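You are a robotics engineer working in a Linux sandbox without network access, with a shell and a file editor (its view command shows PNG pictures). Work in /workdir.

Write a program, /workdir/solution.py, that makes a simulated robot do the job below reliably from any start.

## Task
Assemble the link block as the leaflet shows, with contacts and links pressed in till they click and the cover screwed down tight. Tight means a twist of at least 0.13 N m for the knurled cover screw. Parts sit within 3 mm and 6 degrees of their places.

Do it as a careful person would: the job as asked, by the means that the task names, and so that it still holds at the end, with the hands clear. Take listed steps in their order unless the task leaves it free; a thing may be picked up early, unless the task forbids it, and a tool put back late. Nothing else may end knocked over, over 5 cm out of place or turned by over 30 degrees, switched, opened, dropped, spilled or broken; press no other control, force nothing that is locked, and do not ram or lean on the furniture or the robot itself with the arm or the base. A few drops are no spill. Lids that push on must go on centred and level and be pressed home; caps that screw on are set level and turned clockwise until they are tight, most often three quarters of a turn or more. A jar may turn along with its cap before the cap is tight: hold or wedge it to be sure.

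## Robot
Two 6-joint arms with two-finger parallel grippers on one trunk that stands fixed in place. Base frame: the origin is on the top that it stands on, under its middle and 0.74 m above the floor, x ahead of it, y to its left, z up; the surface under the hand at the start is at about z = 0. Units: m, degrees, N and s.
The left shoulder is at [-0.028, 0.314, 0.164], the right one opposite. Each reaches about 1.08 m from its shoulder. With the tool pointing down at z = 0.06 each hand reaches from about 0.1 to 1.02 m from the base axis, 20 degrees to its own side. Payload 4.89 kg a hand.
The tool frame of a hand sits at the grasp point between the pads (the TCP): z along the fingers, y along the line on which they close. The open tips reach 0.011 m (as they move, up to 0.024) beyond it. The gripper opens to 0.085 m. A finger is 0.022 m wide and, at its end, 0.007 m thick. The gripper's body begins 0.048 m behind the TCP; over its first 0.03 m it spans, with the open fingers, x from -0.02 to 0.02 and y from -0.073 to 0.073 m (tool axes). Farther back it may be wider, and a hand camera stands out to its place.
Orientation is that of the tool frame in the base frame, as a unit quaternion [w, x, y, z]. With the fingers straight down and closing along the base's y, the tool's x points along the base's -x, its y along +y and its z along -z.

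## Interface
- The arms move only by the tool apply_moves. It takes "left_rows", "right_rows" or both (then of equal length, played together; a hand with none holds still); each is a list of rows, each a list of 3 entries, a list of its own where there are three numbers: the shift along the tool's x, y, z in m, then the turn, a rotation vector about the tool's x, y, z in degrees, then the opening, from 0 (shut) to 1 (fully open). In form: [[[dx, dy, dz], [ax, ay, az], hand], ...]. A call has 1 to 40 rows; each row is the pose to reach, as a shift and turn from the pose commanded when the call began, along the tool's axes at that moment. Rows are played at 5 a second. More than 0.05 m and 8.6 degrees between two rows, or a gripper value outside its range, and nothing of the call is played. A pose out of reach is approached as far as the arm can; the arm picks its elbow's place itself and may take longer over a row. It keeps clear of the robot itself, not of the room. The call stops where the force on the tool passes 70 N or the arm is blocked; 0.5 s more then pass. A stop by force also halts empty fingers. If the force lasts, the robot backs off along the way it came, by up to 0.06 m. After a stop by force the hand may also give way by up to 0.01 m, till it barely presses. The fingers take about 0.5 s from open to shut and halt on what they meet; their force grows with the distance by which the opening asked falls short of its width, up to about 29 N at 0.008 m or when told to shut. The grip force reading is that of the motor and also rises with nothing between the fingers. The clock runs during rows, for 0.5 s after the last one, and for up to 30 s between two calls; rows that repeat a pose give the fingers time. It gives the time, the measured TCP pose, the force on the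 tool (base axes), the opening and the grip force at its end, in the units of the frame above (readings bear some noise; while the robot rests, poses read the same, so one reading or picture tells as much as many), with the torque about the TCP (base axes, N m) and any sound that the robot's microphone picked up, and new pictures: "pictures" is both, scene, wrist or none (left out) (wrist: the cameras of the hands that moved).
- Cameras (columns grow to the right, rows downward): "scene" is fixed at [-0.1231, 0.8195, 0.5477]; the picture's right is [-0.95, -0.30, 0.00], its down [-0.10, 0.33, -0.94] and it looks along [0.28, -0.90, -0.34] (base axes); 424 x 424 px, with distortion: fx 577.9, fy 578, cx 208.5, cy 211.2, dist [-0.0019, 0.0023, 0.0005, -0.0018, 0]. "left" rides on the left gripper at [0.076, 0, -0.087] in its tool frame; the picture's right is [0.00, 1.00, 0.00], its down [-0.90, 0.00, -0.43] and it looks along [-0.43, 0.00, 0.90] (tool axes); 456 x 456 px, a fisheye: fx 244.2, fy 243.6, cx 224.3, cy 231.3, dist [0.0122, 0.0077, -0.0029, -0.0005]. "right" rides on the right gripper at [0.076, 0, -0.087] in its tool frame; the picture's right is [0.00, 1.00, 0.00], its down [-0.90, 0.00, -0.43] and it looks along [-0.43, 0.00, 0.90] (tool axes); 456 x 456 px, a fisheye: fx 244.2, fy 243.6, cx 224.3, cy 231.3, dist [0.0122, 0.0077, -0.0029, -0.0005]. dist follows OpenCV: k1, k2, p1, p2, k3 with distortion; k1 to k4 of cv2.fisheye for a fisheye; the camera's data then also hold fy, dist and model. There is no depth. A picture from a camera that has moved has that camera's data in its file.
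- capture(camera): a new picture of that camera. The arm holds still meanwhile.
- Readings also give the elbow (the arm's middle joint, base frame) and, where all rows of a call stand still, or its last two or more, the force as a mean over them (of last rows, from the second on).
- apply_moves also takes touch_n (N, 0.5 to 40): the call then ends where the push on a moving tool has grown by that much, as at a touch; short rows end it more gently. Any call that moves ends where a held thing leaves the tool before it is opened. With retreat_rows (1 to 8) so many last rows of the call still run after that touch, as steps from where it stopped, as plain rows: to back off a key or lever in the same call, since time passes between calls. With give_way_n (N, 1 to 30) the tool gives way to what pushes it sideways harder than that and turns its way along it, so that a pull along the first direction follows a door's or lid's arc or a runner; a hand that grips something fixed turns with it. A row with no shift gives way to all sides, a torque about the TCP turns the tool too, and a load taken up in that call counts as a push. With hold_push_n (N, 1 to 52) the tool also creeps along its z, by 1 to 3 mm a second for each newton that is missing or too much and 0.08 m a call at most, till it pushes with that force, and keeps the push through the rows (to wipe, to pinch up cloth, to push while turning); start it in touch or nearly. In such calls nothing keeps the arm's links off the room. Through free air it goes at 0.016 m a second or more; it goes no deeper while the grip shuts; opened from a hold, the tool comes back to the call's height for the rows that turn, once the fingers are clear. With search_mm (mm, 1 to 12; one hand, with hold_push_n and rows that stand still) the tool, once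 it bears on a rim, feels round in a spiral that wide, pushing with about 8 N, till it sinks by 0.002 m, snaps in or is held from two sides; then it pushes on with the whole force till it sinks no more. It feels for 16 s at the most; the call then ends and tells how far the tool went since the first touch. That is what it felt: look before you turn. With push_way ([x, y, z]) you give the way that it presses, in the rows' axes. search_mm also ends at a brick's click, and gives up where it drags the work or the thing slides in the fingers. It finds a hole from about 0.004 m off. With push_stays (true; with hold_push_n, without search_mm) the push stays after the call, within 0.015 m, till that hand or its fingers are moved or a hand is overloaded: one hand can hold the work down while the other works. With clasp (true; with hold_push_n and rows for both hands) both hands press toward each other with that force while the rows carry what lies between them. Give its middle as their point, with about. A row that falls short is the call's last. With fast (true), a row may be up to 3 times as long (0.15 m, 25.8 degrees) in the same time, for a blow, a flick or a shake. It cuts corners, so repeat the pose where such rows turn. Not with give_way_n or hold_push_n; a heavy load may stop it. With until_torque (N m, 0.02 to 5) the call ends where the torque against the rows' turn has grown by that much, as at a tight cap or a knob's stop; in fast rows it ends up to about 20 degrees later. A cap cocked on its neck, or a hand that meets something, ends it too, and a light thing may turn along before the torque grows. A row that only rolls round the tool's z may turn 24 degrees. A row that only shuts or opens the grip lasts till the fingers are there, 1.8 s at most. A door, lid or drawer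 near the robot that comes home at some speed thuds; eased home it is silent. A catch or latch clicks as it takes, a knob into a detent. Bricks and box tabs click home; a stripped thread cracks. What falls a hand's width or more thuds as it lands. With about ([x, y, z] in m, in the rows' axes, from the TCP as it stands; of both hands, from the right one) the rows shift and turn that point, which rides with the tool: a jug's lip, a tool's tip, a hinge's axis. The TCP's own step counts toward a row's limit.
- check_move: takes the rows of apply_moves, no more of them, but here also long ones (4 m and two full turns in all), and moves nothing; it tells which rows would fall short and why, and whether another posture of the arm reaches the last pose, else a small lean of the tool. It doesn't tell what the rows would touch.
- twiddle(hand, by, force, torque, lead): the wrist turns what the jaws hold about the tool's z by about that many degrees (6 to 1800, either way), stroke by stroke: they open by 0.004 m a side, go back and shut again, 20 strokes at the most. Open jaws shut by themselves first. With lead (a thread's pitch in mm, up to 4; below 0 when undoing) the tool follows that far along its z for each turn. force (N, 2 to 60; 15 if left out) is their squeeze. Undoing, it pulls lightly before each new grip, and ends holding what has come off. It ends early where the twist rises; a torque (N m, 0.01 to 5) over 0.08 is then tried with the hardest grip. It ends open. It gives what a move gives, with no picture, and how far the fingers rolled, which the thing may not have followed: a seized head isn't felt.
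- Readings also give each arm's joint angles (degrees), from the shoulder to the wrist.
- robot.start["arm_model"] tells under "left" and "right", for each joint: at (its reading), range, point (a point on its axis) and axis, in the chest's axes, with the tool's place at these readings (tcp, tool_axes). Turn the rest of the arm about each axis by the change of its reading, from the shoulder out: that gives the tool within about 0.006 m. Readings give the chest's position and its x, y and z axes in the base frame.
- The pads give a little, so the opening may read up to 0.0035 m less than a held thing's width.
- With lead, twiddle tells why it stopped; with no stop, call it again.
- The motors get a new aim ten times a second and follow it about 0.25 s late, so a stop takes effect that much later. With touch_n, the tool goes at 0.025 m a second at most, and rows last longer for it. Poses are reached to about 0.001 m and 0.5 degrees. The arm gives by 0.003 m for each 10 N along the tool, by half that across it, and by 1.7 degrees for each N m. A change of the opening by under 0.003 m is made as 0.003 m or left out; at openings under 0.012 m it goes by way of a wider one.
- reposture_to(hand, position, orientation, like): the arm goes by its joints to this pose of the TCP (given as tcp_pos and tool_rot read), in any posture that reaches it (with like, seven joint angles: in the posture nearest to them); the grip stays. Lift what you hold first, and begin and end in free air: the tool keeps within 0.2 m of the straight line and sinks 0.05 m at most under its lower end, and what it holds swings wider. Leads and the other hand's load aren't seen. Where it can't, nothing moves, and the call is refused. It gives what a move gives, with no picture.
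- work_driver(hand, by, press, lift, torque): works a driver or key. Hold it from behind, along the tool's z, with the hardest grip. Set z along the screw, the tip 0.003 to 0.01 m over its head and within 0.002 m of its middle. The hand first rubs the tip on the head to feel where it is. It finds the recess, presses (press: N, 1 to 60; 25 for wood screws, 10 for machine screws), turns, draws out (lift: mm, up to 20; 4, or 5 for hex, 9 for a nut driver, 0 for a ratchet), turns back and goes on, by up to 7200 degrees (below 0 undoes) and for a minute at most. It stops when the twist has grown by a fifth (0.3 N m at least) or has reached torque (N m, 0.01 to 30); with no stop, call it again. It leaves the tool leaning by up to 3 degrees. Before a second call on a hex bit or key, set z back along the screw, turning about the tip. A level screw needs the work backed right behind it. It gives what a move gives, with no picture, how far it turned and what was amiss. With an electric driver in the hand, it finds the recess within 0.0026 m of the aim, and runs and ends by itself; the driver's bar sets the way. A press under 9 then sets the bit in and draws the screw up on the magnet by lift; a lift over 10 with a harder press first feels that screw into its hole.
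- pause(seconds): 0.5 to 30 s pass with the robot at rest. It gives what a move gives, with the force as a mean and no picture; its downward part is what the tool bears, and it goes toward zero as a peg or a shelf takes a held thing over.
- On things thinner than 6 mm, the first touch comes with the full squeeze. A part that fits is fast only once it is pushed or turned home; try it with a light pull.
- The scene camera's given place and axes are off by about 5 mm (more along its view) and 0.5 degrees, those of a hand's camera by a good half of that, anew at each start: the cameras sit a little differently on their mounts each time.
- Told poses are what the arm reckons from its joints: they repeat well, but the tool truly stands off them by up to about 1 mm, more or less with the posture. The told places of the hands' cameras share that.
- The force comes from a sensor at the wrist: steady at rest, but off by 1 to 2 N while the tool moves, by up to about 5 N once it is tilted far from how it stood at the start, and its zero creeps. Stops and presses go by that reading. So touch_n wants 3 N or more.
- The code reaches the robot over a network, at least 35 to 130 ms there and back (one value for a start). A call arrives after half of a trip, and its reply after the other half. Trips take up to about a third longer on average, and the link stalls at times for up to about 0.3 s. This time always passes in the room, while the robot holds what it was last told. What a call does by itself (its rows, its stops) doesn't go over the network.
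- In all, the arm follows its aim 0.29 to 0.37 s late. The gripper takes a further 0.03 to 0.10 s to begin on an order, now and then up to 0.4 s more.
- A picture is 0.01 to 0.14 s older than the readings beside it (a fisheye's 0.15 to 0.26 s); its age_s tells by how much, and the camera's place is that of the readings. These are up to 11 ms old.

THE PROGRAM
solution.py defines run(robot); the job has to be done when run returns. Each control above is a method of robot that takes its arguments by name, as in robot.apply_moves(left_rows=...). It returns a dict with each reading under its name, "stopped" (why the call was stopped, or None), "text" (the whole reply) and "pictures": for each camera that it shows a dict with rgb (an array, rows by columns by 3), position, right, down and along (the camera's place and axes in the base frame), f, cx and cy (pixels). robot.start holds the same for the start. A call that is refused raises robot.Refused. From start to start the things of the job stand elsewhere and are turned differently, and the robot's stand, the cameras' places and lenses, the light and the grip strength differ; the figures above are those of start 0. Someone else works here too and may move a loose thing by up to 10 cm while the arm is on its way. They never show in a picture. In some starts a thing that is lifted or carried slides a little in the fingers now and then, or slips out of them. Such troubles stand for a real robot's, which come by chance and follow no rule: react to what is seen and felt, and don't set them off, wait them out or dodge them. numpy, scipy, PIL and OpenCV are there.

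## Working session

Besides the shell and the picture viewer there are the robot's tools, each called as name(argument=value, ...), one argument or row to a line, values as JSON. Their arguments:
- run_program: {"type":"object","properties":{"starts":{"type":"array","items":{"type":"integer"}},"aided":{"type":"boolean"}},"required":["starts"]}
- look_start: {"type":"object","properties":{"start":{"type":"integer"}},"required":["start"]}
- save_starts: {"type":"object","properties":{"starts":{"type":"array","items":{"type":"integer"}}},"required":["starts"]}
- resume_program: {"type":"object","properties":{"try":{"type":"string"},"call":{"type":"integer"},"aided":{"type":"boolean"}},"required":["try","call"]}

Start 0 reads:
time_s: 0.0
left_tcp_pos: [0.3872, -0.0253, 0.354]
left_tool_rot: [0.0, 0.0, 1.0, 0.0]
left_force: [0.0, 0.0, 0.0]
left_ft_torque: [0.0, 0.0, 0.0]
left_opening: 0.0852
left_finger_force: 0.0
left_joint angles: [39.7, 6.0, 0.0, 82.6, 88.6, 90.0, 39.6]
left_elbow: [0.09, 0.3859, 0.587]
right_tcp_pos: [0.3259, -0.3448, 0.3305]
right_tool_rot: [0.001, 0.0, 1.0, 0.0]
right_force: [0.0, 0.0, 0.0]
right_ft_torque: [0.0, 0.0, 0.0]
right_opening: 0.0852
right_finger_force: 0.1
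right_joint angles: [-13.3, -35.3, 0.0, 116.3, 81.0, 90.0, -13.3]
right_elbow: [-0.178, -0.357, 0.5109]
chest position: [-0.0001, 0.0001, 0.1639]
chest axes: [[1.0, 0.0004, 0.0], [-0.0004, 1.0, 0.0], [0.0, 0.0, 1.0]]
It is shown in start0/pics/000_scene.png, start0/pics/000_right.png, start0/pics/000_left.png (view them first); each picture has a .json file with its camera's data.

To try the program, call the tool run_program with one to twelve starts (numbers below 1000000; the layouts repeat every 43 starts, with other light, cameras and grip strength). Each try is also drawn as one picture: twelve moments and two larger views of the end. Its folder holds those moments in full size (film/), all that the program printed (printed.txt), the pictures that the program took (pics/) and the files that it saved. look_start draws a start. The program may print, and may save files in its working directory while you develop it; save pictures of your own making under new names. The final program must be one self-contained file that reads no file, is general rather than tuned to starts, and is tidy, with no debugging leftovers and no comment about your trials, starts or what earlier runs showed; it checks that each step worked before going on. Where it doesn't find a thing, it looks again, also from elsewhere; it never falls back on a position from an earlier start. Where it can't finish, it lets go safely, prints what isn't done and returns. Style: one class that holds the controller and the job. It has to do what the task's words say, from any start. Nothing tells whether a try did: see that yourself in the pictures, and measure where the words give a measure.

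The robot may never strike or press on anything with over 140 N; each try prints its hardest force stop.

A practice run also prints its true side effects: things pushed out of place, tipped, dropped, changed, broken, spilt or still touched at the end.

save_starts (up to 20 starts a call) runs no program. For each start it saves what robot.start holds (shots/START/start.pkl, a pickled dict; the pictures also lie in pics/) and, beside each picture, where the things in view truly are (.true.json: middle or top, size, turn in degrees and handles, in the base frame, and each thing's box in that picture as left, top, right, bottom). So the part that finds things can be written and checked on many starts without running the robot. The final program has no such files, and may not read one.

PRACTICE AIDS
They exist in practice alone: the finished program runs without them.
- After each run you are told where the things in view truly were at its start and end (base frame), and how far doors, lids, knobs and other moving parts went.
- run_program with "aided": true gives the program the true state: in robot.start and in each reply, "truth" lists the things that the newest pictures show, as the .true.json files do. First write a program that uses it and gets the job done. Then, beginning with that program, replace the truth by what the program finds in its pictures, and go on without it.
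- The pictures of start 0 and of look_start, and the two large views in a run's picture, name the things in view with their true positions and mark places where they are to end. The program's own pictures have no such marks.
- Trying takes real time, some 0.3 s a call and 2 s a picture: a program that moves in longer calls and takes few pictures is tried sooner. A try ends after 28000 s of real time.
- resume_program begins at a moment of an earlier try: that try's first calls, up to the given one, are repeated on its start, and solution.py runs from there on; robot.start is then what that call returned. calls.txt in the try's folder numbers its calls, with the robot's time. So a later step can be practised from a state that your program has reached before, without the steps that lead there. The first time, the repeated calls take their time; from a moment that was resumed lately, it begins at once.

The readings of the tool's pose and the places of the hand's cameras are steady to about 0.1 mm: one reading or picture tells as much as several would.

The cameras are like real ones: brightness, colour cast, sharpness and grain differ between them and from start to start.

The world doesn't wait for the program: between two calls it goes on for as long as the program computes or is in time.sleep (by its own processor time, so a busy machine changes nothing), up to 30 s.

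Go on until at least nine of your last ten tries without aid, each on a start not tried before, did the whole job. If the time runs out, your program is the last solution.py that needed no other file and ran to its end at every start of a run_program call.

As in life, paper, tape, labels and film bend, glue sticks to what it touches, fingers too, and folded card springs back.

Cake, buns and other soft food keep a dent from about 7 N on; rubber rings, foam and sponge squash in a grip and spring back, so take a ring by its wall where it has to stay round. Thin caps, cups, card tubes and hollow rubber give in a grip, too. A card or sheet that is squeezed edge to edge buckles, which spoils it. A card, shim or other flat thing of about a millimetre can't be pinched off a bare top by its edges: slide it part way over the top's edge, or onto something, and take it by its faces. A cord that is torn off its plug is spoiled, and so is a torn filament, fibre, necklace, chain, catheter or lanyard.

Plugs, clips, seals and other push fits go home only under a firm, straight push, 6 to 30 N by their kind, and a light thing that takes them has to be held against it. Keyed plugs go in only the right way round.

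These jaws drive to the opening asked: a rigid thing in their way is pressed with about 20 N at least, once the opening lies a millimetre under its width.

```bash
cd /workdir; ls -laR . | head -50; cat start0/pics/*.json; nproc; free -g; python3 -c "import cv2, scipy, numpy; print(cv2.__version__, scipy.__version__, numpy.__version__)"
```

```text
.:
total 16
drwxr-xr-x  4 agent agent 4096 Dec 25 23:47 .
drwxr-xr-x 22 root  root  4096 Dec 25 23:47 ..
drwxr-xr-x  2 agent agent 4096 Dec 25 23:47 pics
drwxr-xr-x  3 agent agent 4096 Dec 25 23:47 start0

./pics:
total 8
drwxr-xr-x 2 agent agent 4096 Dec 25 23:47 .
drwxr-xr-x 4 agent agent 4096 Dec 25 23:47 ..

./start0:
total 12
drwxr-xr-x 3 agent agent 4096 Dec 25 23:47 .
drwxr-xr-x 4 agent agent 4096 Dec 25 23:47 ..
drwxr-xr-x 2 agent agent 4096 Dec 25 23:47 pics

./start0/pics:
total 920
drwxr-xr-x 2 agent agent   4096 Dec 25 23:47 .
drwxr-xr-x 3 agent agent   4096 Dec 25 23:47 ..
-rw-r--r-- 1 agent agent    273 Jan  1  1970 000_left.json
-rw-r--r-- 1 agent agent 310060 Jan  1  1970 000_left.png
-rw-r--r-- 1 agent agent    271 Jan  1  1970 000_right.json
-rw-r--r-- 1 agent agent 307091 Jan  1  1970 000_right.png
-rw-r--r-- 1 agent agent    278 Jan  1  1970 000_scene.json
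-rw-r--r-- 1 agent agent 300842 Jan  1  1970 000_scene.png
{"position": [0.3097, -0.0263, 0.4403], "right": [-0.0009, 1.0, 0.0011], "down": [0.9031, 0.0003, 0.4294], "along": [0.4294, 0.0014, -0.9031], "f": 244.2, "cx": 224.3, "cy": 231.3, "fy": 243.6, "dist": [0.0122, 0.0077, -0.0029, -0.0005], "model": "fisheye", "age_s": 0.176}{"position": [0.25, -0.3448, 0.4178], "right": [-0.0017, 1.0, 0.0007], "down": [0.9026, 0.0012, 0.4306], "along": [0.4306, 0.0014, -0.9026], "f": 244.2, "cx": 224.3, "cy": 231.3, "fy": 243.6, "dist": [0.0122, 0.0077, -0.0029, -0.0005], "model": "fisheye", "age_s": 0.223}{"position": [-0.1231, 0.8195, 0.5477], "right": [-0.9535, -0.3013, 0.0], "down": [-0.1037, 0.3283, -0.9389], "along": [0.2829, -0.8952, -0.3443], "f": 577.9, "cx": 208.5, "cy": 211.2, "fy": 578.0, "dist": [-0.0019, 0.0023, 0.0005, -0.0018, 0], "model": "radial", "age_s": 0.05}2
               total        used        free      shared  buff/cache   available
Mem:               3           0           3           0           0           3
Swap:              0           0           0
4.12.0 1.16.1 2.3.5
```

View /workdir/start0/pics/000_scene.png

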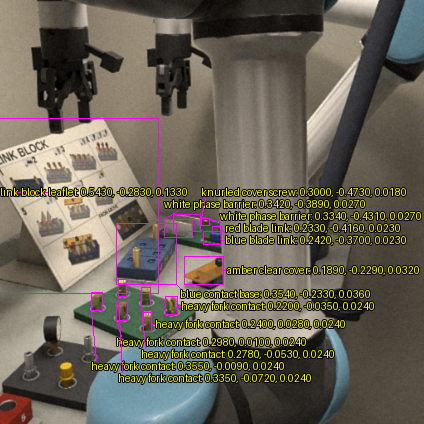

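View /workdir/start0/pics/000_right.png

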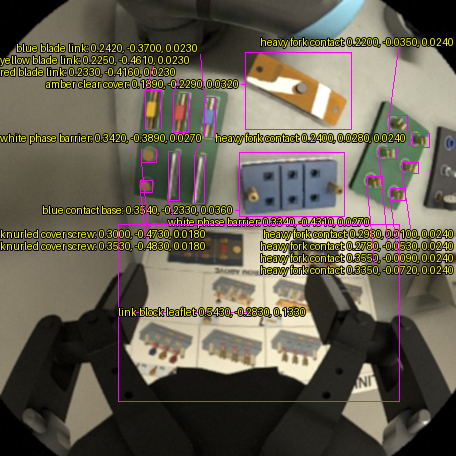

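View /workdir/start0/pics/000_left.png

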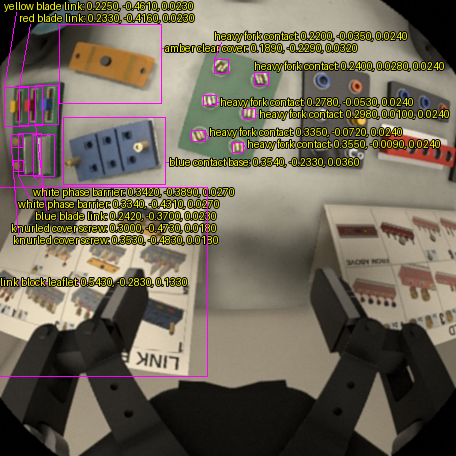

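save_starts(
  starts=[0,1,2,3,4,5,6,7,8,9,10,11,12,13,14,15,16,17,18,19],
)

```text
shots/0: start.pkl, pics/000_scene.true.json, pics/000_right.true.json, pics/000_left.true.json
shots/1: start.pkl, pics/000_scene.true.json, pics/000_right.true.json, pics/000_left.true.json
shots/2: start.pkl, pics/000_scene.true.json, pics/000_right.true.json, pics/000_left.true.json
shots/3: start.pkl, pics/000_scene.true.json, pics/000_right.true.json, pics/000_left.true.json
shots/4: start.pkl, pics/000_scene.true.json, pics/000_right.true.json, pics/000_left.true.json
shots/5: start.pkl, pics/000_scene.true.json, pics/000_right.true.json, pics/000_left.true.json
shots/6: start.pkl, pics/000_scene.true.json, pics/000_right.true.json, pics/000_left.true.json
shots/7: start.pkl, pics/000_scene.true.json, pics/000_right.true.json, pics/000_left.true.json
shots/8: start.pkl, pics/000_scene.true.json, pics/000_right.true.json, pics/000_left.true.json
shots/9: start.pkl, pics/000_scene.true.json, pics/000_right.true.json, pics/000_left.true.json
shots/10: start.pkl, pics/000_scene.true.json, pics/000_right.true.json, pics/000_left.true.json
shots/11: start.pkl, pics/000_scene.true.json, pics/000_right.true.json, pics/000_left.true.json
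shots/12: start.pkl, pics/000_scene.true.json, pics/000_right.true.json, pics/000_left.true.json
shots/13: start.pkl, pics/000_scene.true.json, pics/000_right.true.json, pics/000_left.true.json
shots/14: start.pkl, pics/000_scene.true.json, pics/000_right.true.json, pics/000_left.true.json
shots/15: start.pkl, pics/000_scene.true.json, pics/000_right.true.json, pics/000_left.true.json
shots/16: start.pkl, pics/000_scene.true.json, pics/000_right.true.json, pics/000_left.true.json
shots/17: start.pkl, pics/000_scene.true.json, pics/000_right.true.json, pics/000_left.true.json
shots/18: start.pkl, pics/000_scene.true.json, pics/000_right.true.json, pics/000_left.true.json
shots/19: start.pkl, pics/000_scene.true.json, pics/000_right.true.json, pics/000_left.true.json
```

look_start(
  start=1,
)

```text
time_s: 0.0
left_tcp_pos: [0.4724, -0.044, 0.2487]
left_tool_rot: [-0.001, -0.001, 1.0, 0.0]
left_force: [0.0, 0.0, 0.0]
left_ft_torque: [0.0, 0.0, 0.0]
left_opening: 0.0852
left_finger_force: 0.0
left_joint angles: [35.9, 16.8, 0.0, 85.0, 101.8, 89.9, 35.9]
left_elbow: [0.155, 0.342, 0.571]
right_tcp_pos: [0.2684, -0.3917, 0.3524]
right_tool_rot: [0.0, 0.001, 1.0, 0.0]
right_force: [0.0, 0.0, 0.0]
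right_ft_torque: [0.0, 0.0, 0.0]
right_opening: 0.0852
right_finger_force: 0.1
right_joint angles: [-32.0, -46.1, 0.0, 115.8, 69.8, 90.0, -31.9]
right_elbow: [-0.1962, -0.2521, 0.459]
chest position: [0.0001, 0.0001, 0.1639]
chest axes: [[1.0, 0.0004, 0.0], [-0.0004, 1.0, 0.0], [0.0, 0.0, 1.0]]
pictures: runs/002_start1/pics/000_scene.png, runs/002_start1/pics/000_right.png, runs/002_start1/pics/000_left.png
```

```bash
cd /workdir; ls shots/0/pics; cat shots/0/pics/000_right.true.json; python3 -c "
import pickle
d=pickle.load(open('shots/0/start.pkl','rb'))
for k,v in d.items():
    if k=='pictures':
        for c,p in v.items(): print(c,{a:(b if a!='rgb' else b.shape) for a,b in p.items()})
    else: print(k,repr(v))
"
```

```text
000_left.json
000_left.png
000_left.true.json
000_right.json
000_right.png
000_right.true.json
000_scene.json
000_scene.png
000_scene.true.json
{"time_s": 0.0, "things": [{"name": "blue contact base", "centre": [0.354, -0.233, 0.036], "size": [0.168, 0.088, 0.072], "yaw": -84.0, "tilt": 0, "foot_top_z": [0.0, 0.073], "box": [239, 152, 344, 216]}, {"name": "white phase barrier", "centre": [0.342, -0.389, 0.027], "size": [0.003, 0.076, 0.042], "yaw": -101.0, "tilt": 0, "foot_top_z": [0.006, 0.048], "box": [194, 155, 204, 203]}, {"name": "white phase barrier", "centre": [0.334, -0.431, 0.027], "size": [0.003, 0.076, 0.042], "yaw": -101.0, "tilt": 0, "foot_top_z": [0.006, 0.048], "box": [168, 151, 179, 200]}, {"name": "amber clear cover", "centre": [0.189, -0.229, 0.032], "size": [0.164, 0.054, 0.019], "yaw": -113.0, "tilt": 0, "foot_top_z": [0.022, 0.041], "box": [245, 52, 351, 129]}, {"name": "heavy fork contact", "centre": [0.24, 0.028, 0.024], "size": [0.016, 0.013, 0.04], "yaw": -71.0, "tilt": 0, "foot_top_z": [0.004, 0.044], "box": [412,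 133, 429, 147]}, {"name": "heavy fork contact", "centre": [0.22, -0.035, 0.024], "size": [0.016, 0.013, 0.04], "yaw": -129.0, "tilt": 0, "foot_top_z": [0.004, 0.044], "box": [389, 115, 407, 131]}, {"name": "heavy fork contact", "centre": [0.298, 0.01, 0.024], "size": [0.016, 0.013, 0.04], "yaw": -97.0, "tilt": 0, "foot_top_z": [0.004, 0.044], "box": [402, 162, 418, 173]}, {"name": "heavy fork contact", "centre": [0.278, -0.053, 0.024], "size": [0.016, 0.013, 0.04], "yaw": -80.0, "tilt": 0, "foot_top_z": [0.004, 0.044], "box": [379, 147, 396, 159]}, {"name": "heavy fork contact", "centre": [0.355, -0.009, 0.024], "size": [0.016, 0.013, 0.04], "yaw": -86.0, "tilt": 0, "foot_top_z": [0.004, 0.044], "box": [390, 188, 405, 200]}, {"name": "heavy fork contact", "centre": [0.335, -0.072, 0.024], "size": [0.016, 0.013, 0.04], "yaw": -66.0, "tilt": 0, "foot_top_z": [0.004, 0.044], "box": [367, 176, 382, 189]}, {"name": "red blade link", "centre": [0.233, -0.416, 0.023], "size": [0.014, 0.064, 0.03], "yaw": -101.0, "tilt": 0, "foot_top_z": [0.008, 0.038], "box": [173, 93, 188, 132]}, {"name": "yellow blade link", "centre": [0.225, -0.461, 0.023], "size": [0.014, 0.064, 0.03], "yaw": -101.0, "tilt": 0, "foot_top_z": [0.008, 0.038], "box": [145, 90, 161, 129]}, {"name": "blue blade link", "centre": [0.242, -0.37, 0.023], "size": [0.014, 0.064, 0.03], "yaw": -101.0, "tilt": 0, "foot_top_z": [0.008, 0.038], "box": [204, 97, 215, 137]}, {"name": "knurled cover screw", "centre": [0.3, -0.473, 0.018], "size": [0.02, 0.02, 0.023], "yaw": 29.0, "tilt": 0, "foot_top_z": [0.006, 0.029], "box": [141, 149, 156, 162]}, {"name": "knurled cover screw", "centre": [0.353, -0.483, 0.018], "size": [0.02, 0.02, 0.023], "yaw": 50.0, "tilt": 0, "foot_top_z": [0.006, 0.029], "box": [140, 180, 152, 192]},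 {"name": "link block leaflet", "centre": [0.543, -0.283, 0.133], "size": [0.42, 0.193, 0.265], "yaw": -94.0, "tilt": 0, "foot_top_z": [0.0, 0.265], "box": [118, 224, 399, 401]}]}stopped None
text 'time_s: 0.0\nleft_tcp_pos: [0.3872, -0.0253, 0.354]\nleft_tool_rot: [0.0, 0.0, 1.0, 0.0]\nleft_force: [0.0, 0.0, 0.0]\nleft_ft_torque: [0.0, 0.0, 0.0]\nleft_opening: 0.0852\nleft_finger_force: 0.0\nleft_joint angles: [39.7, 6.0, 0.0, 82.6, 88.6, 90.0, 39.6]\nleft_elbow: [0.09, 0.3859, 0.587]\nright_tcp_pos: [0.3259, -0.3448, 0.3305]\nright_tool_rot: [0.001, 0.0, 1.0, 0.0]\nright_force: [0.0, 0.0, 0.0]\nright_ft_torque: [0.0, 0.0, 0.0]\nright_opening: 0.0852\nright_finger_force: 0.1\nright_joint angles: [-13.3, -35.3, 0.0, 116.3, 81.0, 90.0, -13.3]\nright_elbow: [-0.178, -0.357, 0.5109]\nchest position: [-0.0001, 0.0001, 0.1639]\nchest axes: [[1.0, 0.0004, 0.0], [-0.0004, 1.0, 0.0], [0.0, 0.0, 1.0]]'
time_s 0.0
left_tcp_pos [0.3872, -0.0253, 0.354]
left_tool_rot [0.0, 0.0, 1.0, 0.0]
left_force [0.0, 0.0, 0.0]
left_ft_torque [0.0, 0.0, 0.0]
left_opening 0.0852
left_finger_force 0.0
left_joint angles [39.7, 6.0, 0.0, 82.6, 88.6, 90.0, 39.6]
left_elbow [0.09, 0.3859, 0.587]
right_tcp_pos [0.3259, -0.3448, 0.3305]
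right_tool_rot [0.001, 0.0, 1.0, 0.0]
right_force [0.0, 0.0, 0.0]
right_ft_torque [0.0, 0.0, 0.0]
right_opening 0.0852
right_finger_force 0.1
right_joint angles [-13.3, -35.3, 0.0, 116.3, 81.0, 90.0, -13.3]
right_elbow [-0.178, -0.357, 0.5109]
chest position [-0.0001, 0.0001, 0.1639]
chest axes [[1.0, 0.0004, 0.0], [-0.0004, 1.0, 0.0], [0.0, 0.0, 1.0]]
scene {'position': array([-0.1231,  0.8195,  0.5477]), 'right': array([-0.9535, -0.3013,  0.    ]), 'down': array([-0.1037,  0.3283, -0.9389]), 'along': array([ 0.2829, -0.8952, -0.3443]), 'f': 577.9, 'cx': 208.5, 'cy': 211.2, 'fy': 578.0, 'dist': array([-0.0019,  0.0023,  0.0005, -0.0018,  0.    ]), 'model': 'radial', 'age_s': 0.05, 'rgb': (424, 424, 3)}
right {'position': array([ 0.25  , -0.3448,  0.4178]), 'right': array([-1.7e-03,  1.0e+00,  7.0e-04]), 'down': array([0.9026, 0.0012, 0.4306]), 'along': array([ 0.4306,  0.0014, -0.9026]), 'f': 244.2, 'cx': 224.3, 'cy': 231.3, 'fy': 243.6, 'dist': array([ 0.0122,  0.0077, -0.0029, -0.0005]), 'model': 'fisheye', 'age_s': 0.223, 'rgb': (456, 456, 3)}
left {'position': array([ 0.3097, -0.0263,  0.4403]), 'right': array([-9.0e-04,  1.0e+00,  1.1e-03]), 'down': array([9.031e-01, 3.000e-04, 4.294e-01]), 'along': array([ 0.4294,  0.0014, -0.9031]), 'f': 244.2, 'cx': 224.3, 'cy': 231.3, 'fy': 243.6, 'dist': array([ 0.0122,  0.0077, -0.0029, -0.0005]), 'model': 'fisheye', 'age_s': 0.176, 'rgb': (456, 456, 3)}
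arm_model {'left': {'at': [39.7, 6.0, 0.0, 82.63, 88.62, 90.03, 39.64], 'range': [[-170.0, 170.0], [-95.0, 112.0], [0.0, 0.0], [2.0, 164.0], [-66.0, 273.0], [-170.0, 170.0], [-175.0, 175.0]], 'point': [[0.06, 0.42, 0.0], [-0.0281, 0.3138, 0.0], [-0.0281, 0.3138, 0.0], [0.0897, 0.3862, 0.4227], [0.3912, 0.1359, 0.4321], [0.3101, 0.0382, 0.4321], [0.3871, -0.0256, 0.332]], 'axis': [[0.0, 0.0, -1.0], [0.6388, 0.7694, 0.0], [0.0, 0.0, 0.0], [0.6388, 0.7694, 0.0], [-0.6388, -0.7694, 0.0], [0.7694, -0.6388, -0.0003], [-0.0002, -0.0006, 1.0]], 'slides': [False, False, False, False, False, False, False], 'tcp': [0.3871, -0.0255, 0.19], 'tool_axes': [[-1.0, 0.0011, -0.0002], [0.0011, 1.0, 0.0006], [0.0002, 0.0006, -1.0]]}, 'right': {'at': [-13.29, -35.35, 0.0, 116.27, 80.99, 89.97, -13.3], 'range': [[-170.0, 170.0], [-95.0, 112.0], [0.0, 0.0], [2.0, 164.0], [-66.0, 273.0], [-170.0, 170.0], [-175.0, 175.0]], 'point': [[0.06, -0.42, 0.0], [0.0917, -0.2857, 0.0], [0.0917, -0.2857, 0.0], [-0.1777, -0.3567, 0.3467], [0.1991, -0.4457, 0.4085], [0.2282, -0.3221, 0.4085], [0.3257, -0.345, 0.3087]], 'axis': [[0.0, 0.0, 1.0], [0.2299, 0.9732, 0.0], [0.0, 0.0, 0.0], [0.2299, 0.9732, 0.0], [-0.2299, -0.9732, 0.0], [-0.9732, 0.2299, -0.0011], [0.0012, 0.0003, -1.0]], 'slides': [False, False, False, False, False, False, False], 'tcp': [0.3259, -0.345, 0.1666], 'tool_axes': [[-1.0, -0.0002, -0.0012], [-0.0002, 1.0, 0.0003], [0.0012, 0.0003, -1.0]]}}
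```

save_starts(
  starts=[20,21,22,23,24,25,26,27,28,29,30,31,32,33,34,35,36,37,38,39],
)

```text
shots/20: start.pkl, pics/000_scene.true.json, pics/000_right.true.json, pics/000_left.true.json
shots/21: start.pkl, pics/000_scene.true.json, pics/000_right.true.json, pics/000_left.true.json
shots/22: start.pkl, pics/000_scene.true.json, pics/000_right.true.json, pics/000_left.true.json
shots/23: start.pkl, pics/000_scene.true.json, pics/000_right.true.json, pics/000_left.true.json
shots/24: start.pkl, pics/000_scene.true.json, pics/000_right.true.json, pics/000_left.true.json
shots/25: start.pkl, pics/000_scene.true.json, pics/000_right.true.json, pics/000_left.true.json
shots/26: start.pkl, pics/000_scene.true.json, pics/000_right.true.json, pics/000_left.true.json
shots/27: start.pkl, pics/000_scene.true.json, pics/000_right.true.json, pics/000_left.true.json
shots/28: start.pkl, pics/000_scene.true.json, pics/000_right.true.json, pics/000_left.true.json
shots/29: start.pkl, pics/000_scene.true.json, pics/000_right.true.json, pics/000_left.true.json
shots/30: start.pkl, pics/000_scene.true.json, pics/000_right.true.json, pics/000_left.true.json
shots/31: start.pkl, pics/000_scene.true.json, pics/000_right.true.json, pics/000_left.true.json
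shots/32: start.pkl, pics/000_scene.true.json, pics/000_right.true.json, pics/000_left.true.json
shots/33: start.pkl, pics/000_scene.true.json, pics/000_right.true.json, pics/000_left.true.json
shots/34: start.pkl, pics/000_scene.true.json, pics/000_right.true.json, pics/000_left.true.json
shots/35: start.pkl, pics/000_scene.true.json, pics/000_right.true.json, pics/000_left.true.json
shots/36: start.pkl, pics/000_scene.true.json, pics/000_right.true.json, pics/000_left.true.json
shots/37: start.pkl, pics/000_scene.true.json, pics/000_right.true.json, pics/000_left.true.json
shots/38: start.pkl, pics/000_scene.true.json, pics/000_right.true.json, pics/000_left.true.json
shots/39: start.pkl, pics/000_scene.true.json, pics/000_right.true.json, pics/000_left.true.json
```

```bash
cd /workdir; mkdir -p tools v; cat > tools/mont.py <<'E'
import sys
from PIL import Image, ImageDraw
def mont(files,out,cols=3,scale=1.0,crop=None,labels=None):
    ims=[Image.open(f).convert('RGB') if isinstance(f,str) else Image.fromarray(f) for f in files]
    if crop: ims=[i.crop(crop) for i in ims]
    ims=[i.resize((int(i.width*scale),int(i.height*scale)),Image.BICUBIC) for i in ims]
    w=max(i.width for i in ims);h=max(i.height for i in ims)
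    rows=(len(ims)+cols-1)//cols
    M=Image.new('RGB',(w*cols,h*rows))
    for k,i in enumerate(ims):
        M.paste(i,((k%cols)*w,(k//cols)*h))
        t=labels[k] if labels else (files[k][-28:] if isinstance(files[k],str) else str(k))
        ImageDraw.Draw(M).text(((k%cols)*w+3,(k//cols)*h+3),t,fill=(255,255,0))
    M.save(out)
if __name__=='__main__':
    mont(sys.argv[4:],sys.argv[1],int(sys.argv[2]),float(sys.argv[3]))
E
python3 tools/mont.py v/a.png 4 0.95 shots/{0,1,2,3,4,5}/pics/000_{right,left}.png
python3 tools/mont.py v/b.png 4 1 shots/{0,1,2,3,4,5,6,7,8,9,10,11}/pics/000_scene.png
python3 - <<'E'
import json,glob,collections
for s in range(40):
    T={}
    for c in ['scene','right','left']:
        for t in json.load(open(f'shots/{s}/pics/000_{c}.true.json'))['things']:
            T[(t['name'],tuple(t['centre']))]=t
    cnt=collections.Counter(k[0] for k in T)
    o=[]
    for k,t in T.items():
        if 'base' in k[0] or 'cover' in k[0] and 'screw' not in k[0] or 'leaflet' in k[0]: o.append(f"{k[0][-7:]} {t['centre'][:2]} {t['yaw']:.0f}")
    print(s,len(T),sorted(o))
    if s<3: print(cnt)
E
```

```text
0 16 ['ct base [0.354, -0.233] -84', 'leaflet [0.543, -0.283] -94', 'r cover [0.189, -0.229] -113']
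Counter({'heavy fork contact': 6, 'white phase barrier': 2, 'knurled cover screw': 2, 'blue contact base': 1, 'amber clear cover': 1, 'red blade link': 1, 'yellow blade link': 1, 'blue blade link': 1, 'link block leaflet': 1})
1 16 ['ct base [0.344, -0.241] -96', 'r cover [0.208, -0.236] -75']
Counter({'heavy fork contact': 6, 'white phase barrier': 2, 'knurled cover screw': 2, 'blue contact base': 1, 'amber clear cover': 1, 'red blade link': 1, 'yellow blade link': 1, 'blue blade link': 1, 'green kit board': 1})
2 16 ['ct base [0.343, -0.25] -99', 'leaflet [0.569, -0.246] -75', 'r cover [0.231, -0.238] -85']
Counter({'heavy fork contact': 6, 'white phase barrier': 2, 'knurled cover screw': 2, 'blue contact base': 1, 'amber clear cover': 1, 'red blade link': 1, 'yellow blade link': 1, 'blue blade link': 1, 'link block leaflet': 1})
3 16 ['ct base [0.338, -0.234] -93', 'r cover [0.207, -0.256] -107']
4 16 ['ct base [0.373, -0.252] -87', 'leaflet [0.584, -0.187] -93', 'r cover [0.24, -0.222] -82']
5 16 ['ct base [0.34, -0.239] -81', 'r cover [0.193, -0.255] -104']
6 16 ['ct base [0.366, -0.248] -90', 'r cover [0.215, -0.222] -90']
7 16 ['ct base [0.361, -0.238] -100', 'r cover [0.247, -0.223] -92']
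8 16 ['ct base [0.378, -0.236] -79', 'leaflet [0.586, -0.128] -93', 'r cover [0.221, -0.239] -78']
9 16 ['ct base [0.325, -0.237] -84', 'leaflet [0.574, -0.26] -89', 'r cover [0.201, -0.207] -89']
10 16 ['ct base [0.377, -0.238] -71', 'r cover [0.234, -0.25] -88']
11 16 ['ct base [0.329, -0.243] -102', 'r cover [0.193, -0.233] -107']
12 16 ['ct base [0.387, -0.245] -85', 'leaflet [0.597, -0.189] -85', 'r cover [0.22, -0.239] -91']
13 16 ['ct base [0.33, -0.244] -95', 'r cover [0.179, -0.212] -93']
14 16 ['ct base [0.386, -0.247] -96', 'leaflet [0.594, -0.176] -86', 'r cover [0.207, -0.203] -85']
15 16 ['ct base [0.321, -0.251] -85', 'leaflet [0.604, -0.209] -87', 'r cover [0.209, -0.242] -92']
16 16 ['ct base [0.369, -0.235] -70', 'leaflet [0.581, -0.226] -87', 'r cover [0.224, -0.245] -90']
17 16 ['ct base [0.354, -0.224] -123', 'leaflet [0.558, -0.172] -89', 'r cover [0.204, -0.21] -94']
18 16 ['ct base [0.361, -0.214] -87', 'r cover [0.227, -0.197] -106']
19 16 ['ct base [0.379, -0.231] -98', 'r cover [0.27, -0.235] -97']
20 16 ['ct base [0.36, -0.237] -89', 'leaflet [0.552, -0.152] -91', 'r cover [0.23, -0.217] -90']
21 16 ['ct base [0.323, -0.224] -90', 'r cover [0.183, -0.228] -103']
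22 16 ['ct base [0.382, -0.249] -97', 'leaflet [0.564, -0.19] -86', 'r cover [0.18, -0.249] -73']
23 16 ['ct base [0.335, -0.242] -90', 'leaflet [0.573, -0.268] -95', 'r cover [0.208, -0.249] -67']
24 16 ['ct base [0.372, -0.224] -90', 'leaflet [0.598, -0.16] -95', 'r cover [0.249, -0.246] -82']
25 16 ['ct base [0.33, -0.241] -86', 'r cover [0.226, -0.235] -90']
26 16 ['ct base [0.34, -0.248] -95', 'r cover [0.226, -0.247] -86']
27 16 ['ct base [0.345, -0.225] -70', 'leaflet [0.584, -0.16] -84', 'r cover [0.219, -0.221] -96']
28 16 ['ct base [0.367, -0.219] -108', 'leaflet [0.562, -0.174] -88', 'r cover [0.181, -0.241] -76']
29 16 ['ct base [0.374, -0.222] -86', 'r cover [0.23, -0.237] -106']
30 16 ['ct base [0.366, -0.22] -94', 'leaflet [0.599, -0.188] -86', 'r cover [0.252, -0.207] -94']
31 16 ['ct base [0.383, -0.22] -92', 'r cover [0.195, -0.232] -61']
32 16 ['ct base [0.326, -0.237] -95', 'leaflet [0.593, -0.206] -89', 'r cover [0.182, -0.227] -93']
33 16 ['ct base [0.328, -0.225] -99', 'r cover [0.196, -0.233] -73']
34 16 ['ct base [0.358, -0.234] -104', 'leaflet [0.563, -0.159] -94', 'r cover [0.177, -0.246] -72']
35 16 ['ct base [0.345, -0.245] -90', 'r cover [0.192, -0.208] -80']
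36 16 ['ct base [0.371, -0.228] -111', 'r cover [0.231, -0.235] -94']
37 16 ['ct base [0.349, -0.24] -98', 'r cover [0.183, -0.213] -79']
38 16 ['ct base [0.376, -0.233] -99', 'r cover [0.217, -0.244] -101']
39 16 ['ct base [0.322, -0.229] -83', 'r cover [0.2, -0.218] -108']
```

View /workdir/v/a.png

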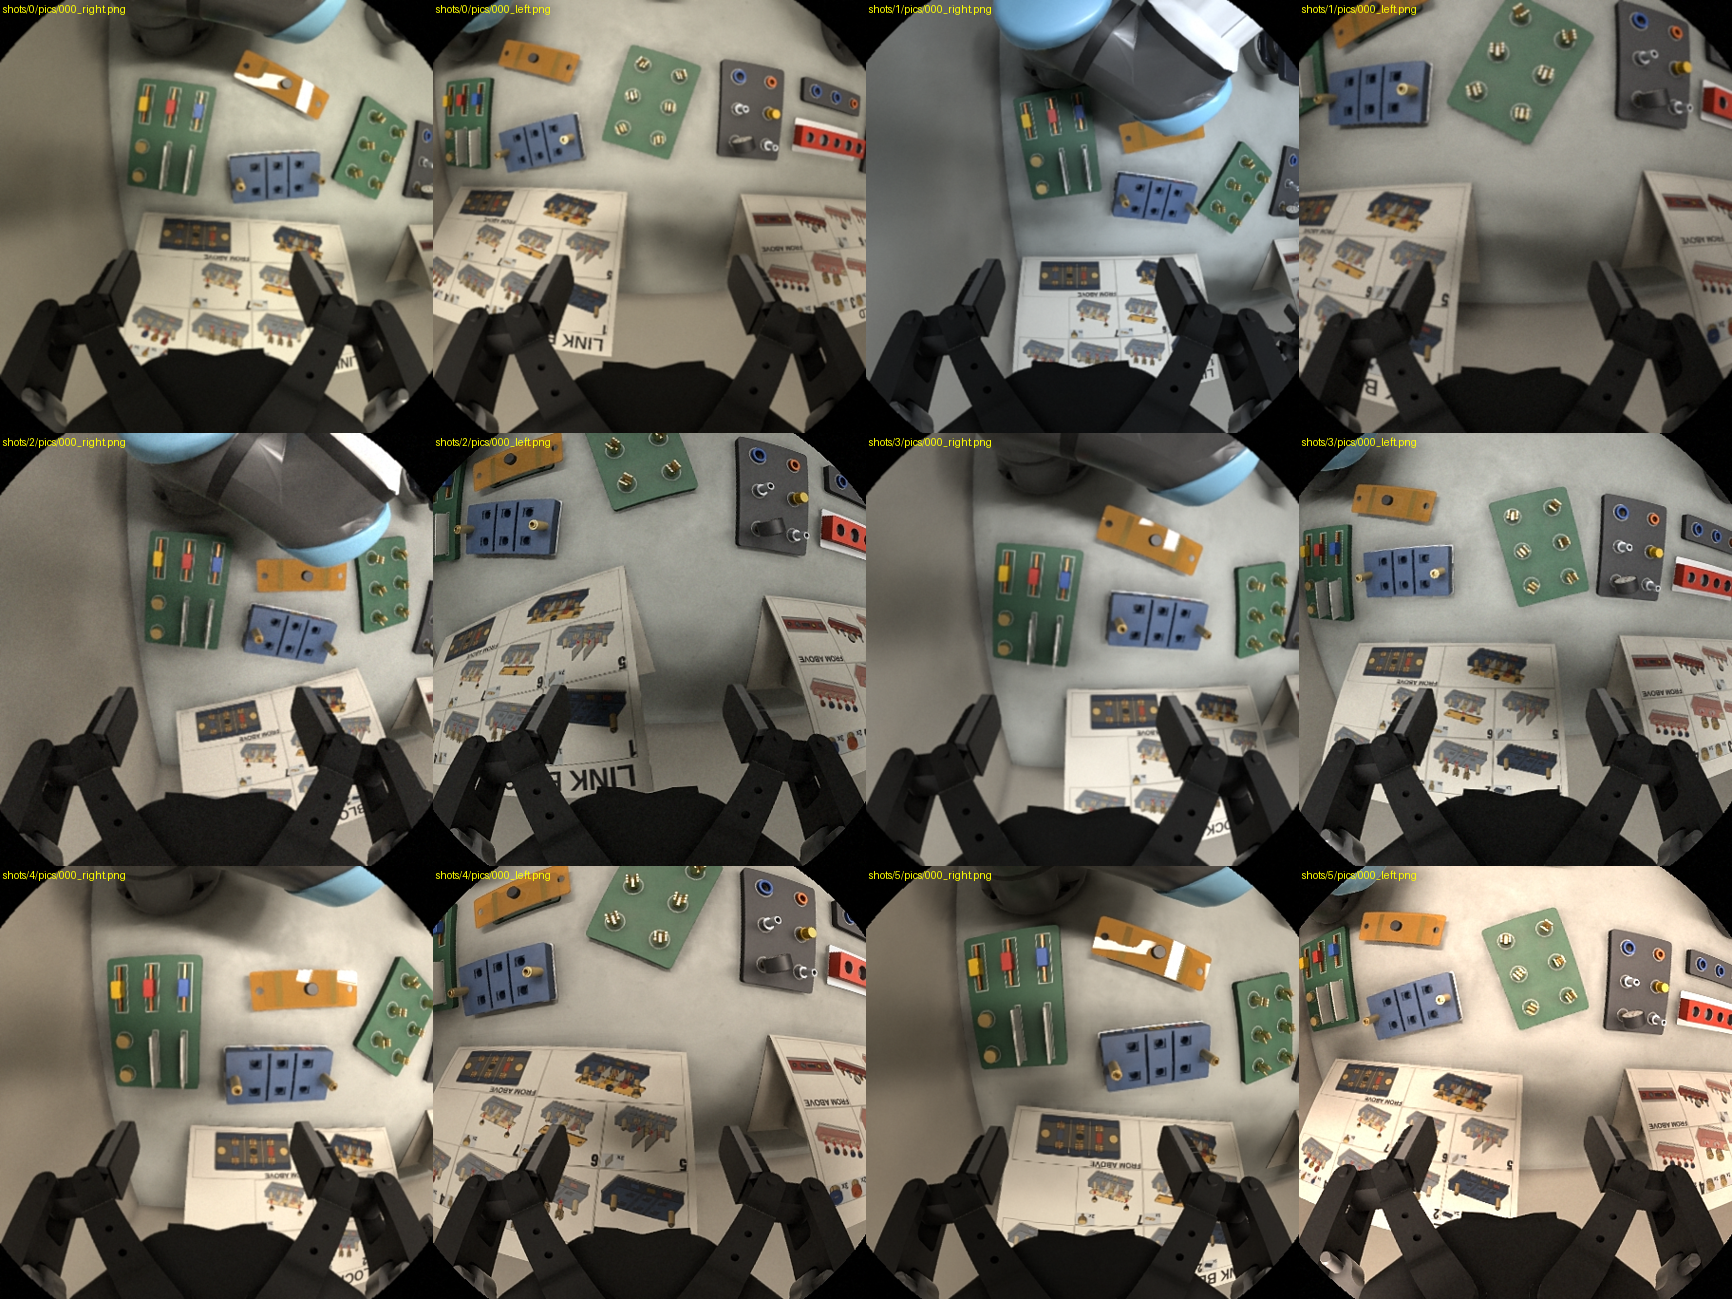

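View /workdir/v/b.png

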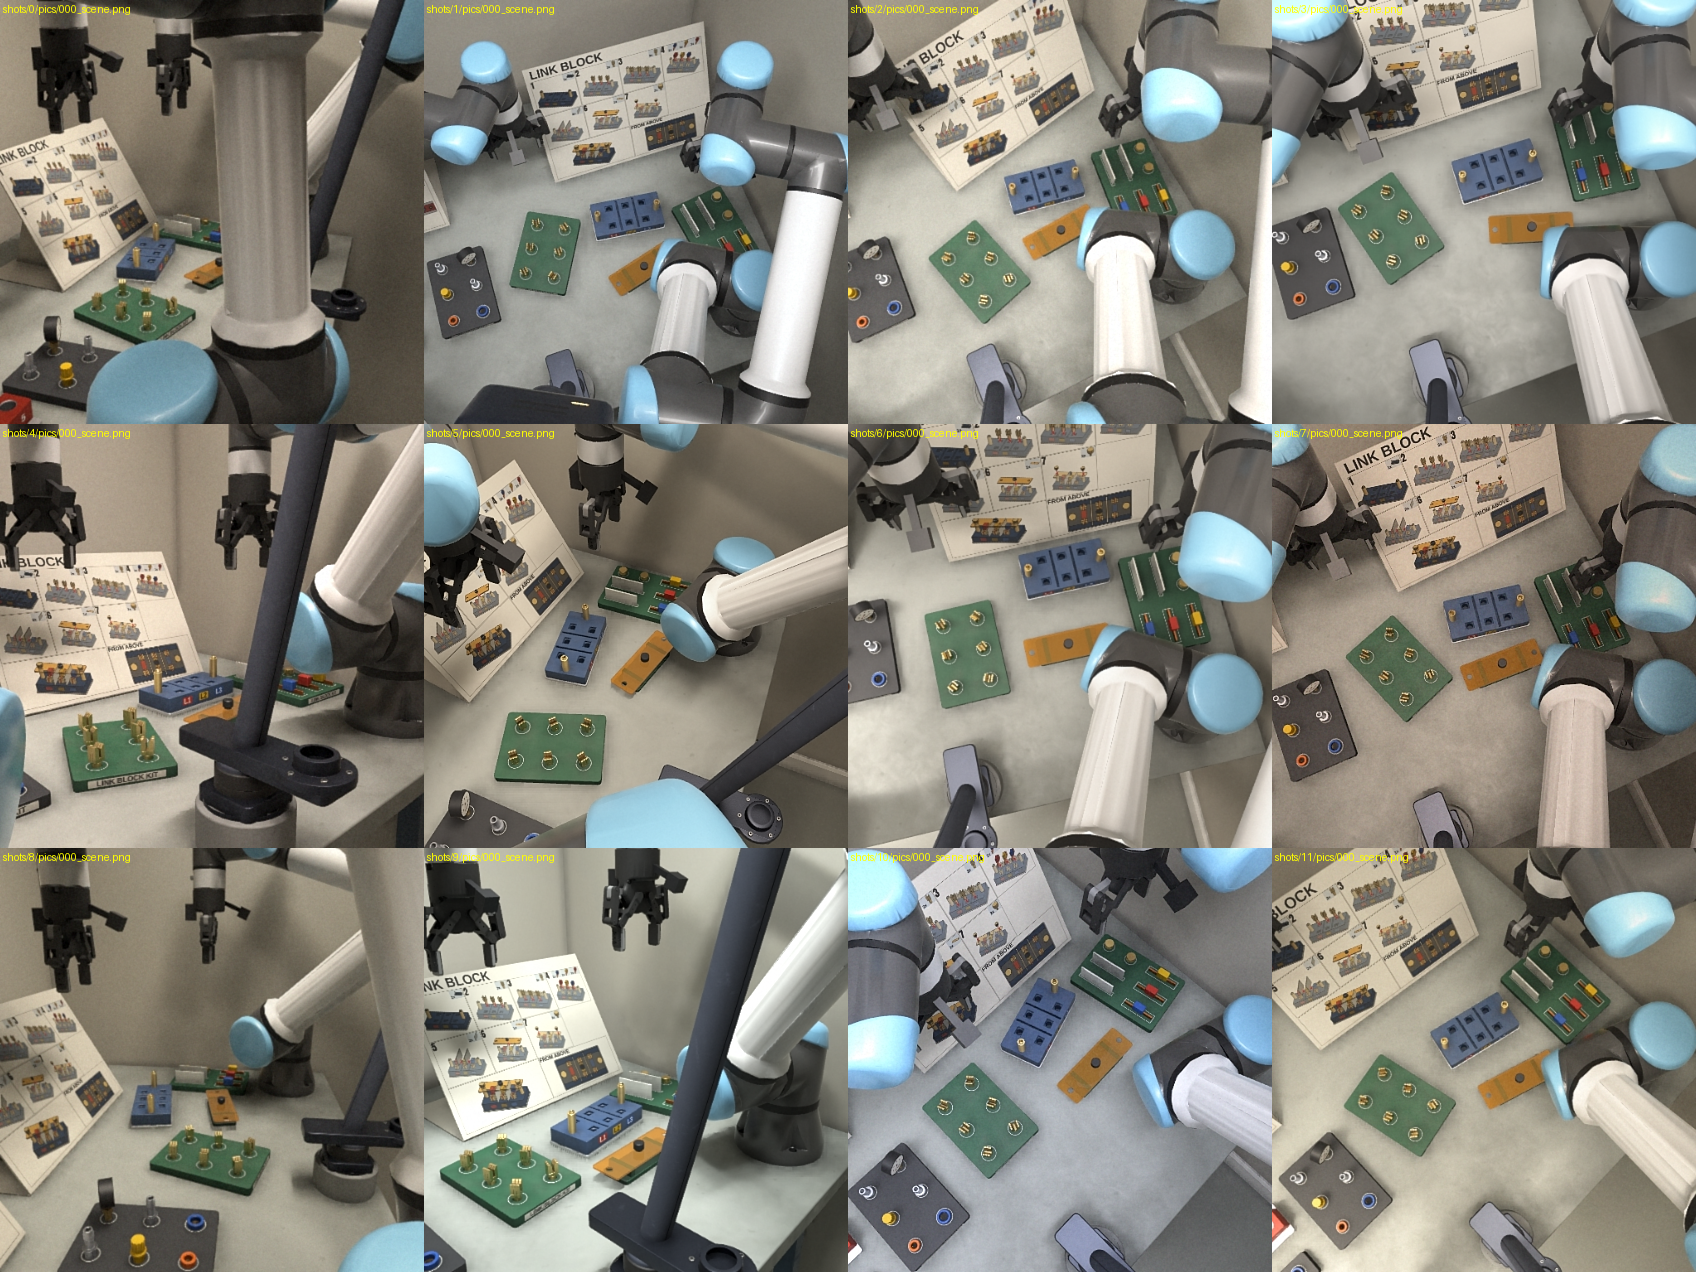

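```bash
cd /workdir; cat > solution.py <<'E'
import numpy as np
from scipy.spatial.transform import Rotation as Rot
def q2R(q): return Rot.from_quat([q[1],q[2],q[3],q[0]]).as_matrix()
DOWN=np.diag([-1.,1,-1])
def Rz(a): return Rot.from_euler('z',a,degrees=True).as_matrix()
def Ry(a): return Rot.from_euler('y',a,degrees=True).as_matrix()
CAM=np.array([0.076,0,-0.087]); ALONG=np.array([-0.43,0,0.903])
class J:
    def __init__(s,robot):
        s.r=robot; s.last=robot.start
        s.cmd={h:(np.array(robot.start[h+'_tcp_pos']),q2R(robot.start[h+'_tool_rot'])) for h in('left','right')}
    def go(s,h,p,R,o=1,**k):
        p0,R0=s.cmd[h]; d=R0.T@(np.array(p)-p0); rv=Rot.from_matrix(R0.T@R).as_rotvec(degrees=True)
        n=int(max(1,np.ceil(np.linalg.norm(d)/0.04),np.ceil(np.linalg.norm(rv)/8)))
        rows=[[list(d*i/n),list(rv*i/n),o] for i in range(1,n+1)]
        rows+=[rows[-1]]*2
        r=s.r.apply_moves(**{h+'_rows':rows},**k); s.cmd[h]=(np.array(p),R); s.last=r
        print('go',np.round(p,4),r[h+'_tcp_pos'],r['stopped'],r[h+'_joint angles'],r['time_s'])
        return r
    def look(s,h,t,dist,R,o=1):
        p=np.array(t)-R@ALONG*dist-R@CAM
        return s.go(h,p,R,o,pictures='wrist')
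def run(robot):
    j=J(robot)
    print(robot.start.keys()); print(robot.start.get('truth'))
    h='right'
    j.go(h,[0.33,-0.28,0.33],DOWN)
    R=Ry(-30)@DOWN
    for dist,y,z,x in [(0.30,-0.283,0.19,0.55),(0.2,-0.18,0.23,0.565),(0.2,-0.283,0.23,0.56),(0.2,-0.39,0.23,0.555),(0.2,-0.39,0.15,0.51),(0.2,-0.283,0.15,0.515),(0.2,-0.18,0.15,0.52)]:
        r=j.look(h,[x,y,z],dist,R)
    print(r['text'])
    j.go(h,[0.33,-0.28,0.25],DOWN)
    for p in [[0.36,-0.233,0.16],[0.36,-0.233,0.10],[0.22,-0.229,0.12],[0.30,-0.02,0.16],[0.34,-0.06,0.09],[0.30,-0.25,0.18],[0.25,-0.42,0.10],[0.35,-0.44,0.10]]:
        j.go(h,p,DOWN,pictures='wrist')
E
```

```text
(no output)
```

run_program(
  starts=[0],
  aided=true,
)

```text
start 0: the program ran to its end; ended at 29 s after 17 calls; force stops 0; side effects: none; picture: runs/004_start0/film.png
truly, at the start (base frame, m): blue contact base middle [0.354, -0.233, 0.036], turned -84.0 degrees; white phase barrier middle [0.342, -0.389, 0.027], turned -101.0 degrees; white phase barrier middle [0.334, -0.431, 0.027], turned -101.0 degrees; amber clear cover middle [0.189, -0.229, 0.032], turned -113.0 degrees; heavy fork contact middle [0.24, 0.028, 0.024], turned -71.0 degrees; heavy fork contact middle [0.22, -0.035, 0.024], turned -129.0 degrees; heavy fork contact middle [0.298, 0.01, 0.024], turned -97.0 degrees; heavy fork contact middle [0.278, -0.053, 0.024], turned -80.0 degrees; heavy fork contact middle [0.355, -0.009, 0.024], turned -86.0 degrees; heavy fork contact middle [0.335, -0.072, 0.024], turned -66.0 degrees; red blade link middle [0.233, -0.416, 0.023], turned -101.0 degrees; yellow blade link middle [0.225, -0.461, 0.023], turned -101.0 degrees; blue blade link middle [0.242, -0.37, 0.023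], turned -101.0 degrees; knurled cover screw middle [0.3, -0.473, 0.018], turned 29.0 degrees; knurled cover screw middle [0.353, -0.483, 0.018], turned 50.0 degrees; link block leaflet middle [0.543, -0.283, 0.133], turned -94.0 degrees
truly, at the end (base frame, m): blue contact base middle [0.354, -0.233, 0.036], turned -84.0 degrees; white phase barrier middle [0.342, -0.389, 0.027], turned -101.0 degrees; white phase barrier middle [0.334, -0.431, 0.027], turned -101.0 degrees; amber clear cover middle [0.189, -0.229, 0.032], turned -113.0 degrees; heavy fork contact middle [0.24, 0.028, 0.024], turned -71.0 degrees; heavy fork contact middle [0.22, -0.035, 0.024], turned -129.0 degrees; heavy fork contact middle [0.298, 0.01, 0.024], turned -97.0 degrees; heavy fork contact middle [0.278, -0.053, 0.024], turned -80.0 degrees; heavy fork contact middle [0.355, -0.009, 0.024], turned -86.0 degrees; heavy fork contact middle [0.335, -0.072, 0.024], turned -66.0 degrees; red blade link middle [0.233, -0.416, 0.023], turned -101.0 degrees; yellow blade link middle [0.225, -0.461, 0.023], turned -101.0 degrees; blue blade link middle [0.242, -0.37, 0.023], turned -101.0 degrees; knurled cover screw middle [0.3, -0.473, 0.018], turned 29.0 degrees; knurled cover screw middle [0.353, -0.483, 0.018], turned 50.0 degrees; green kit board middle [0.286, -0.426, 0.008], turned -101.0 degrees
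 -0.18    0.3061] [0.5097, -0.1799, 0.3057] None [16.9, -10.6, 0.0, 117.6, 135.9, 98.3, 14.8] 5.5
go [ 0.5045 -0.283   0.3061] [0.504, -0.283, 0.3057] None [0.5, -19.4, 0.0, 124.1, 134.7, 90.3, 0.5] 7.4
go [ 0.4995 -0.39    0.3061] [0.4992, -0.3898, 0.3059] None [-19.4, -25.2, 0.0, 127.1, 130.5, 80.4, -16.9] 9.2
go [ 0.4545 -0.39    0.2261] [0.4545, -0.3901, 0.226] None [-22.9, -30.1, 0.0, 141.5, 139.4, 78.7, -20.1] 11.0
go [ 0.4595 -0.283   0.2261] [0.4594, -0.2833, 0.2259] None [0.6, -21.9, 0.0, 138.1, 146.2, 90.3, 0.6] 12.8
go [ 0.4645 -0.18    0.2261] [0.4641, -0.1799, 0.226] None [19.1, -11.2, 0.0, 130.8, 148.1, 99.4, 16.8] 14.6
time_s: 14.6
left_tcp_pos: [0.3872, -0.0252, 0.3539]
left_tool_rot: [0.0, 0.0, 1.0, 0.0]
left_force: [0.0, 0.0, 0.1]
left_mean force: [-0.3, -0.12, -0.01]
left_ft_torque: [-0.01, 0.01, 0.0]
left_opening: 0.0852
left_finger_force: 0.1
left_joint angles: [39.7, 6.0, 0.0, 82.7, 88.6, 90.0, 39.6]
left_elbow: [0.09, 0.3859, 0.587]
right_tcp_pos: [0.4641, -0.1799, 0.226]
right_tool_rot: [0.259, 0.001, 0.966, 0.001]
right_force: [0.4, -1.6, 0.7]
right_mean force: [0.5, -0.65, 0.68]
right_ft_torque: [0.22, 0.1, 0.12]
right_opening: 0.0852
right_finger_force: 0.0
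right_joint angles: [19.1, -11.2, 0.0, 130.8, 148.1, 99.4, 16.8]
right_elbow: [-0.021, -0.441, 0.5809]
right joints allow a turn about the tool's z of: [150.0, -190.0]
chest position: [-0.0001, 0.0001, 0.1639]
chest axes: [[1.0, 0.0, 0.0], [0.0, 1.0, 0.0], [0.0, 0.0, 1.0]]
go [ 0.33 -0.28  0.25] [0.33, -0.2795, 0.2504] None [1.4, -30.7, 0.0, 126.2, 95.5, 90.0, 1.6] 16.8
go [ 0.36  -0.233  0.16 ] [0.3595, -0.2333, 0.1601] None [9.7, -17.5, 0.0, 132.8, 115.3, 90.0, 9.8] 18.6
go [ 0.36  -0.233  0.1  ] [0.3596, -0.2332, 0.1003] None [9.6, -11.6, 0.0, 139.0, 127.5, 90.0, 9.8] 20.2
go [ 0.22  -0.229  0.12 ] [0.2201, -0.2294, 0.1196] None [17.4, -37.0, 0.0, 148.2, 111.3, 90.0, 17.6] 22.2
go [ 0.3  -0.02  0.16] [0.2223, -0.2243, 0.1211] stopped in row 2 (right hand): the arm was blocked; the commanded pose is now the measured one [18.6, -35.6, 0.0, 147.5, 112.0, 90.1, 18.8] 23.1
go [ 0.34 -0.06  0.09] [0.2621, -0.2648, 0.0511] None [5.9, -25.2, 0.0, 155.8, 130.7, 90.0, 6.0] 24.9
go [ 0.3  -0.25  0.18] [0.2551, -0.2995, 0.0684] None [-4.1, -37.0, 0.0, 156.6, 119.7, 90.0, -4.0] 26.1
go [ 0.25 -0.42  0.1 ] [0.255, -0.2995, 0.0683] None [-4.0, -36.9, 0.0, 156.5, 119.7, 90.0, -3.9] 27.1
go [ 0.35 -0.44  0.1 ] [0.3541, -0.3207, 0.0678] None [-6.9, -14.9, 0.0, 147.4, 132.6, 90.0, -6.7] 29.0
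```

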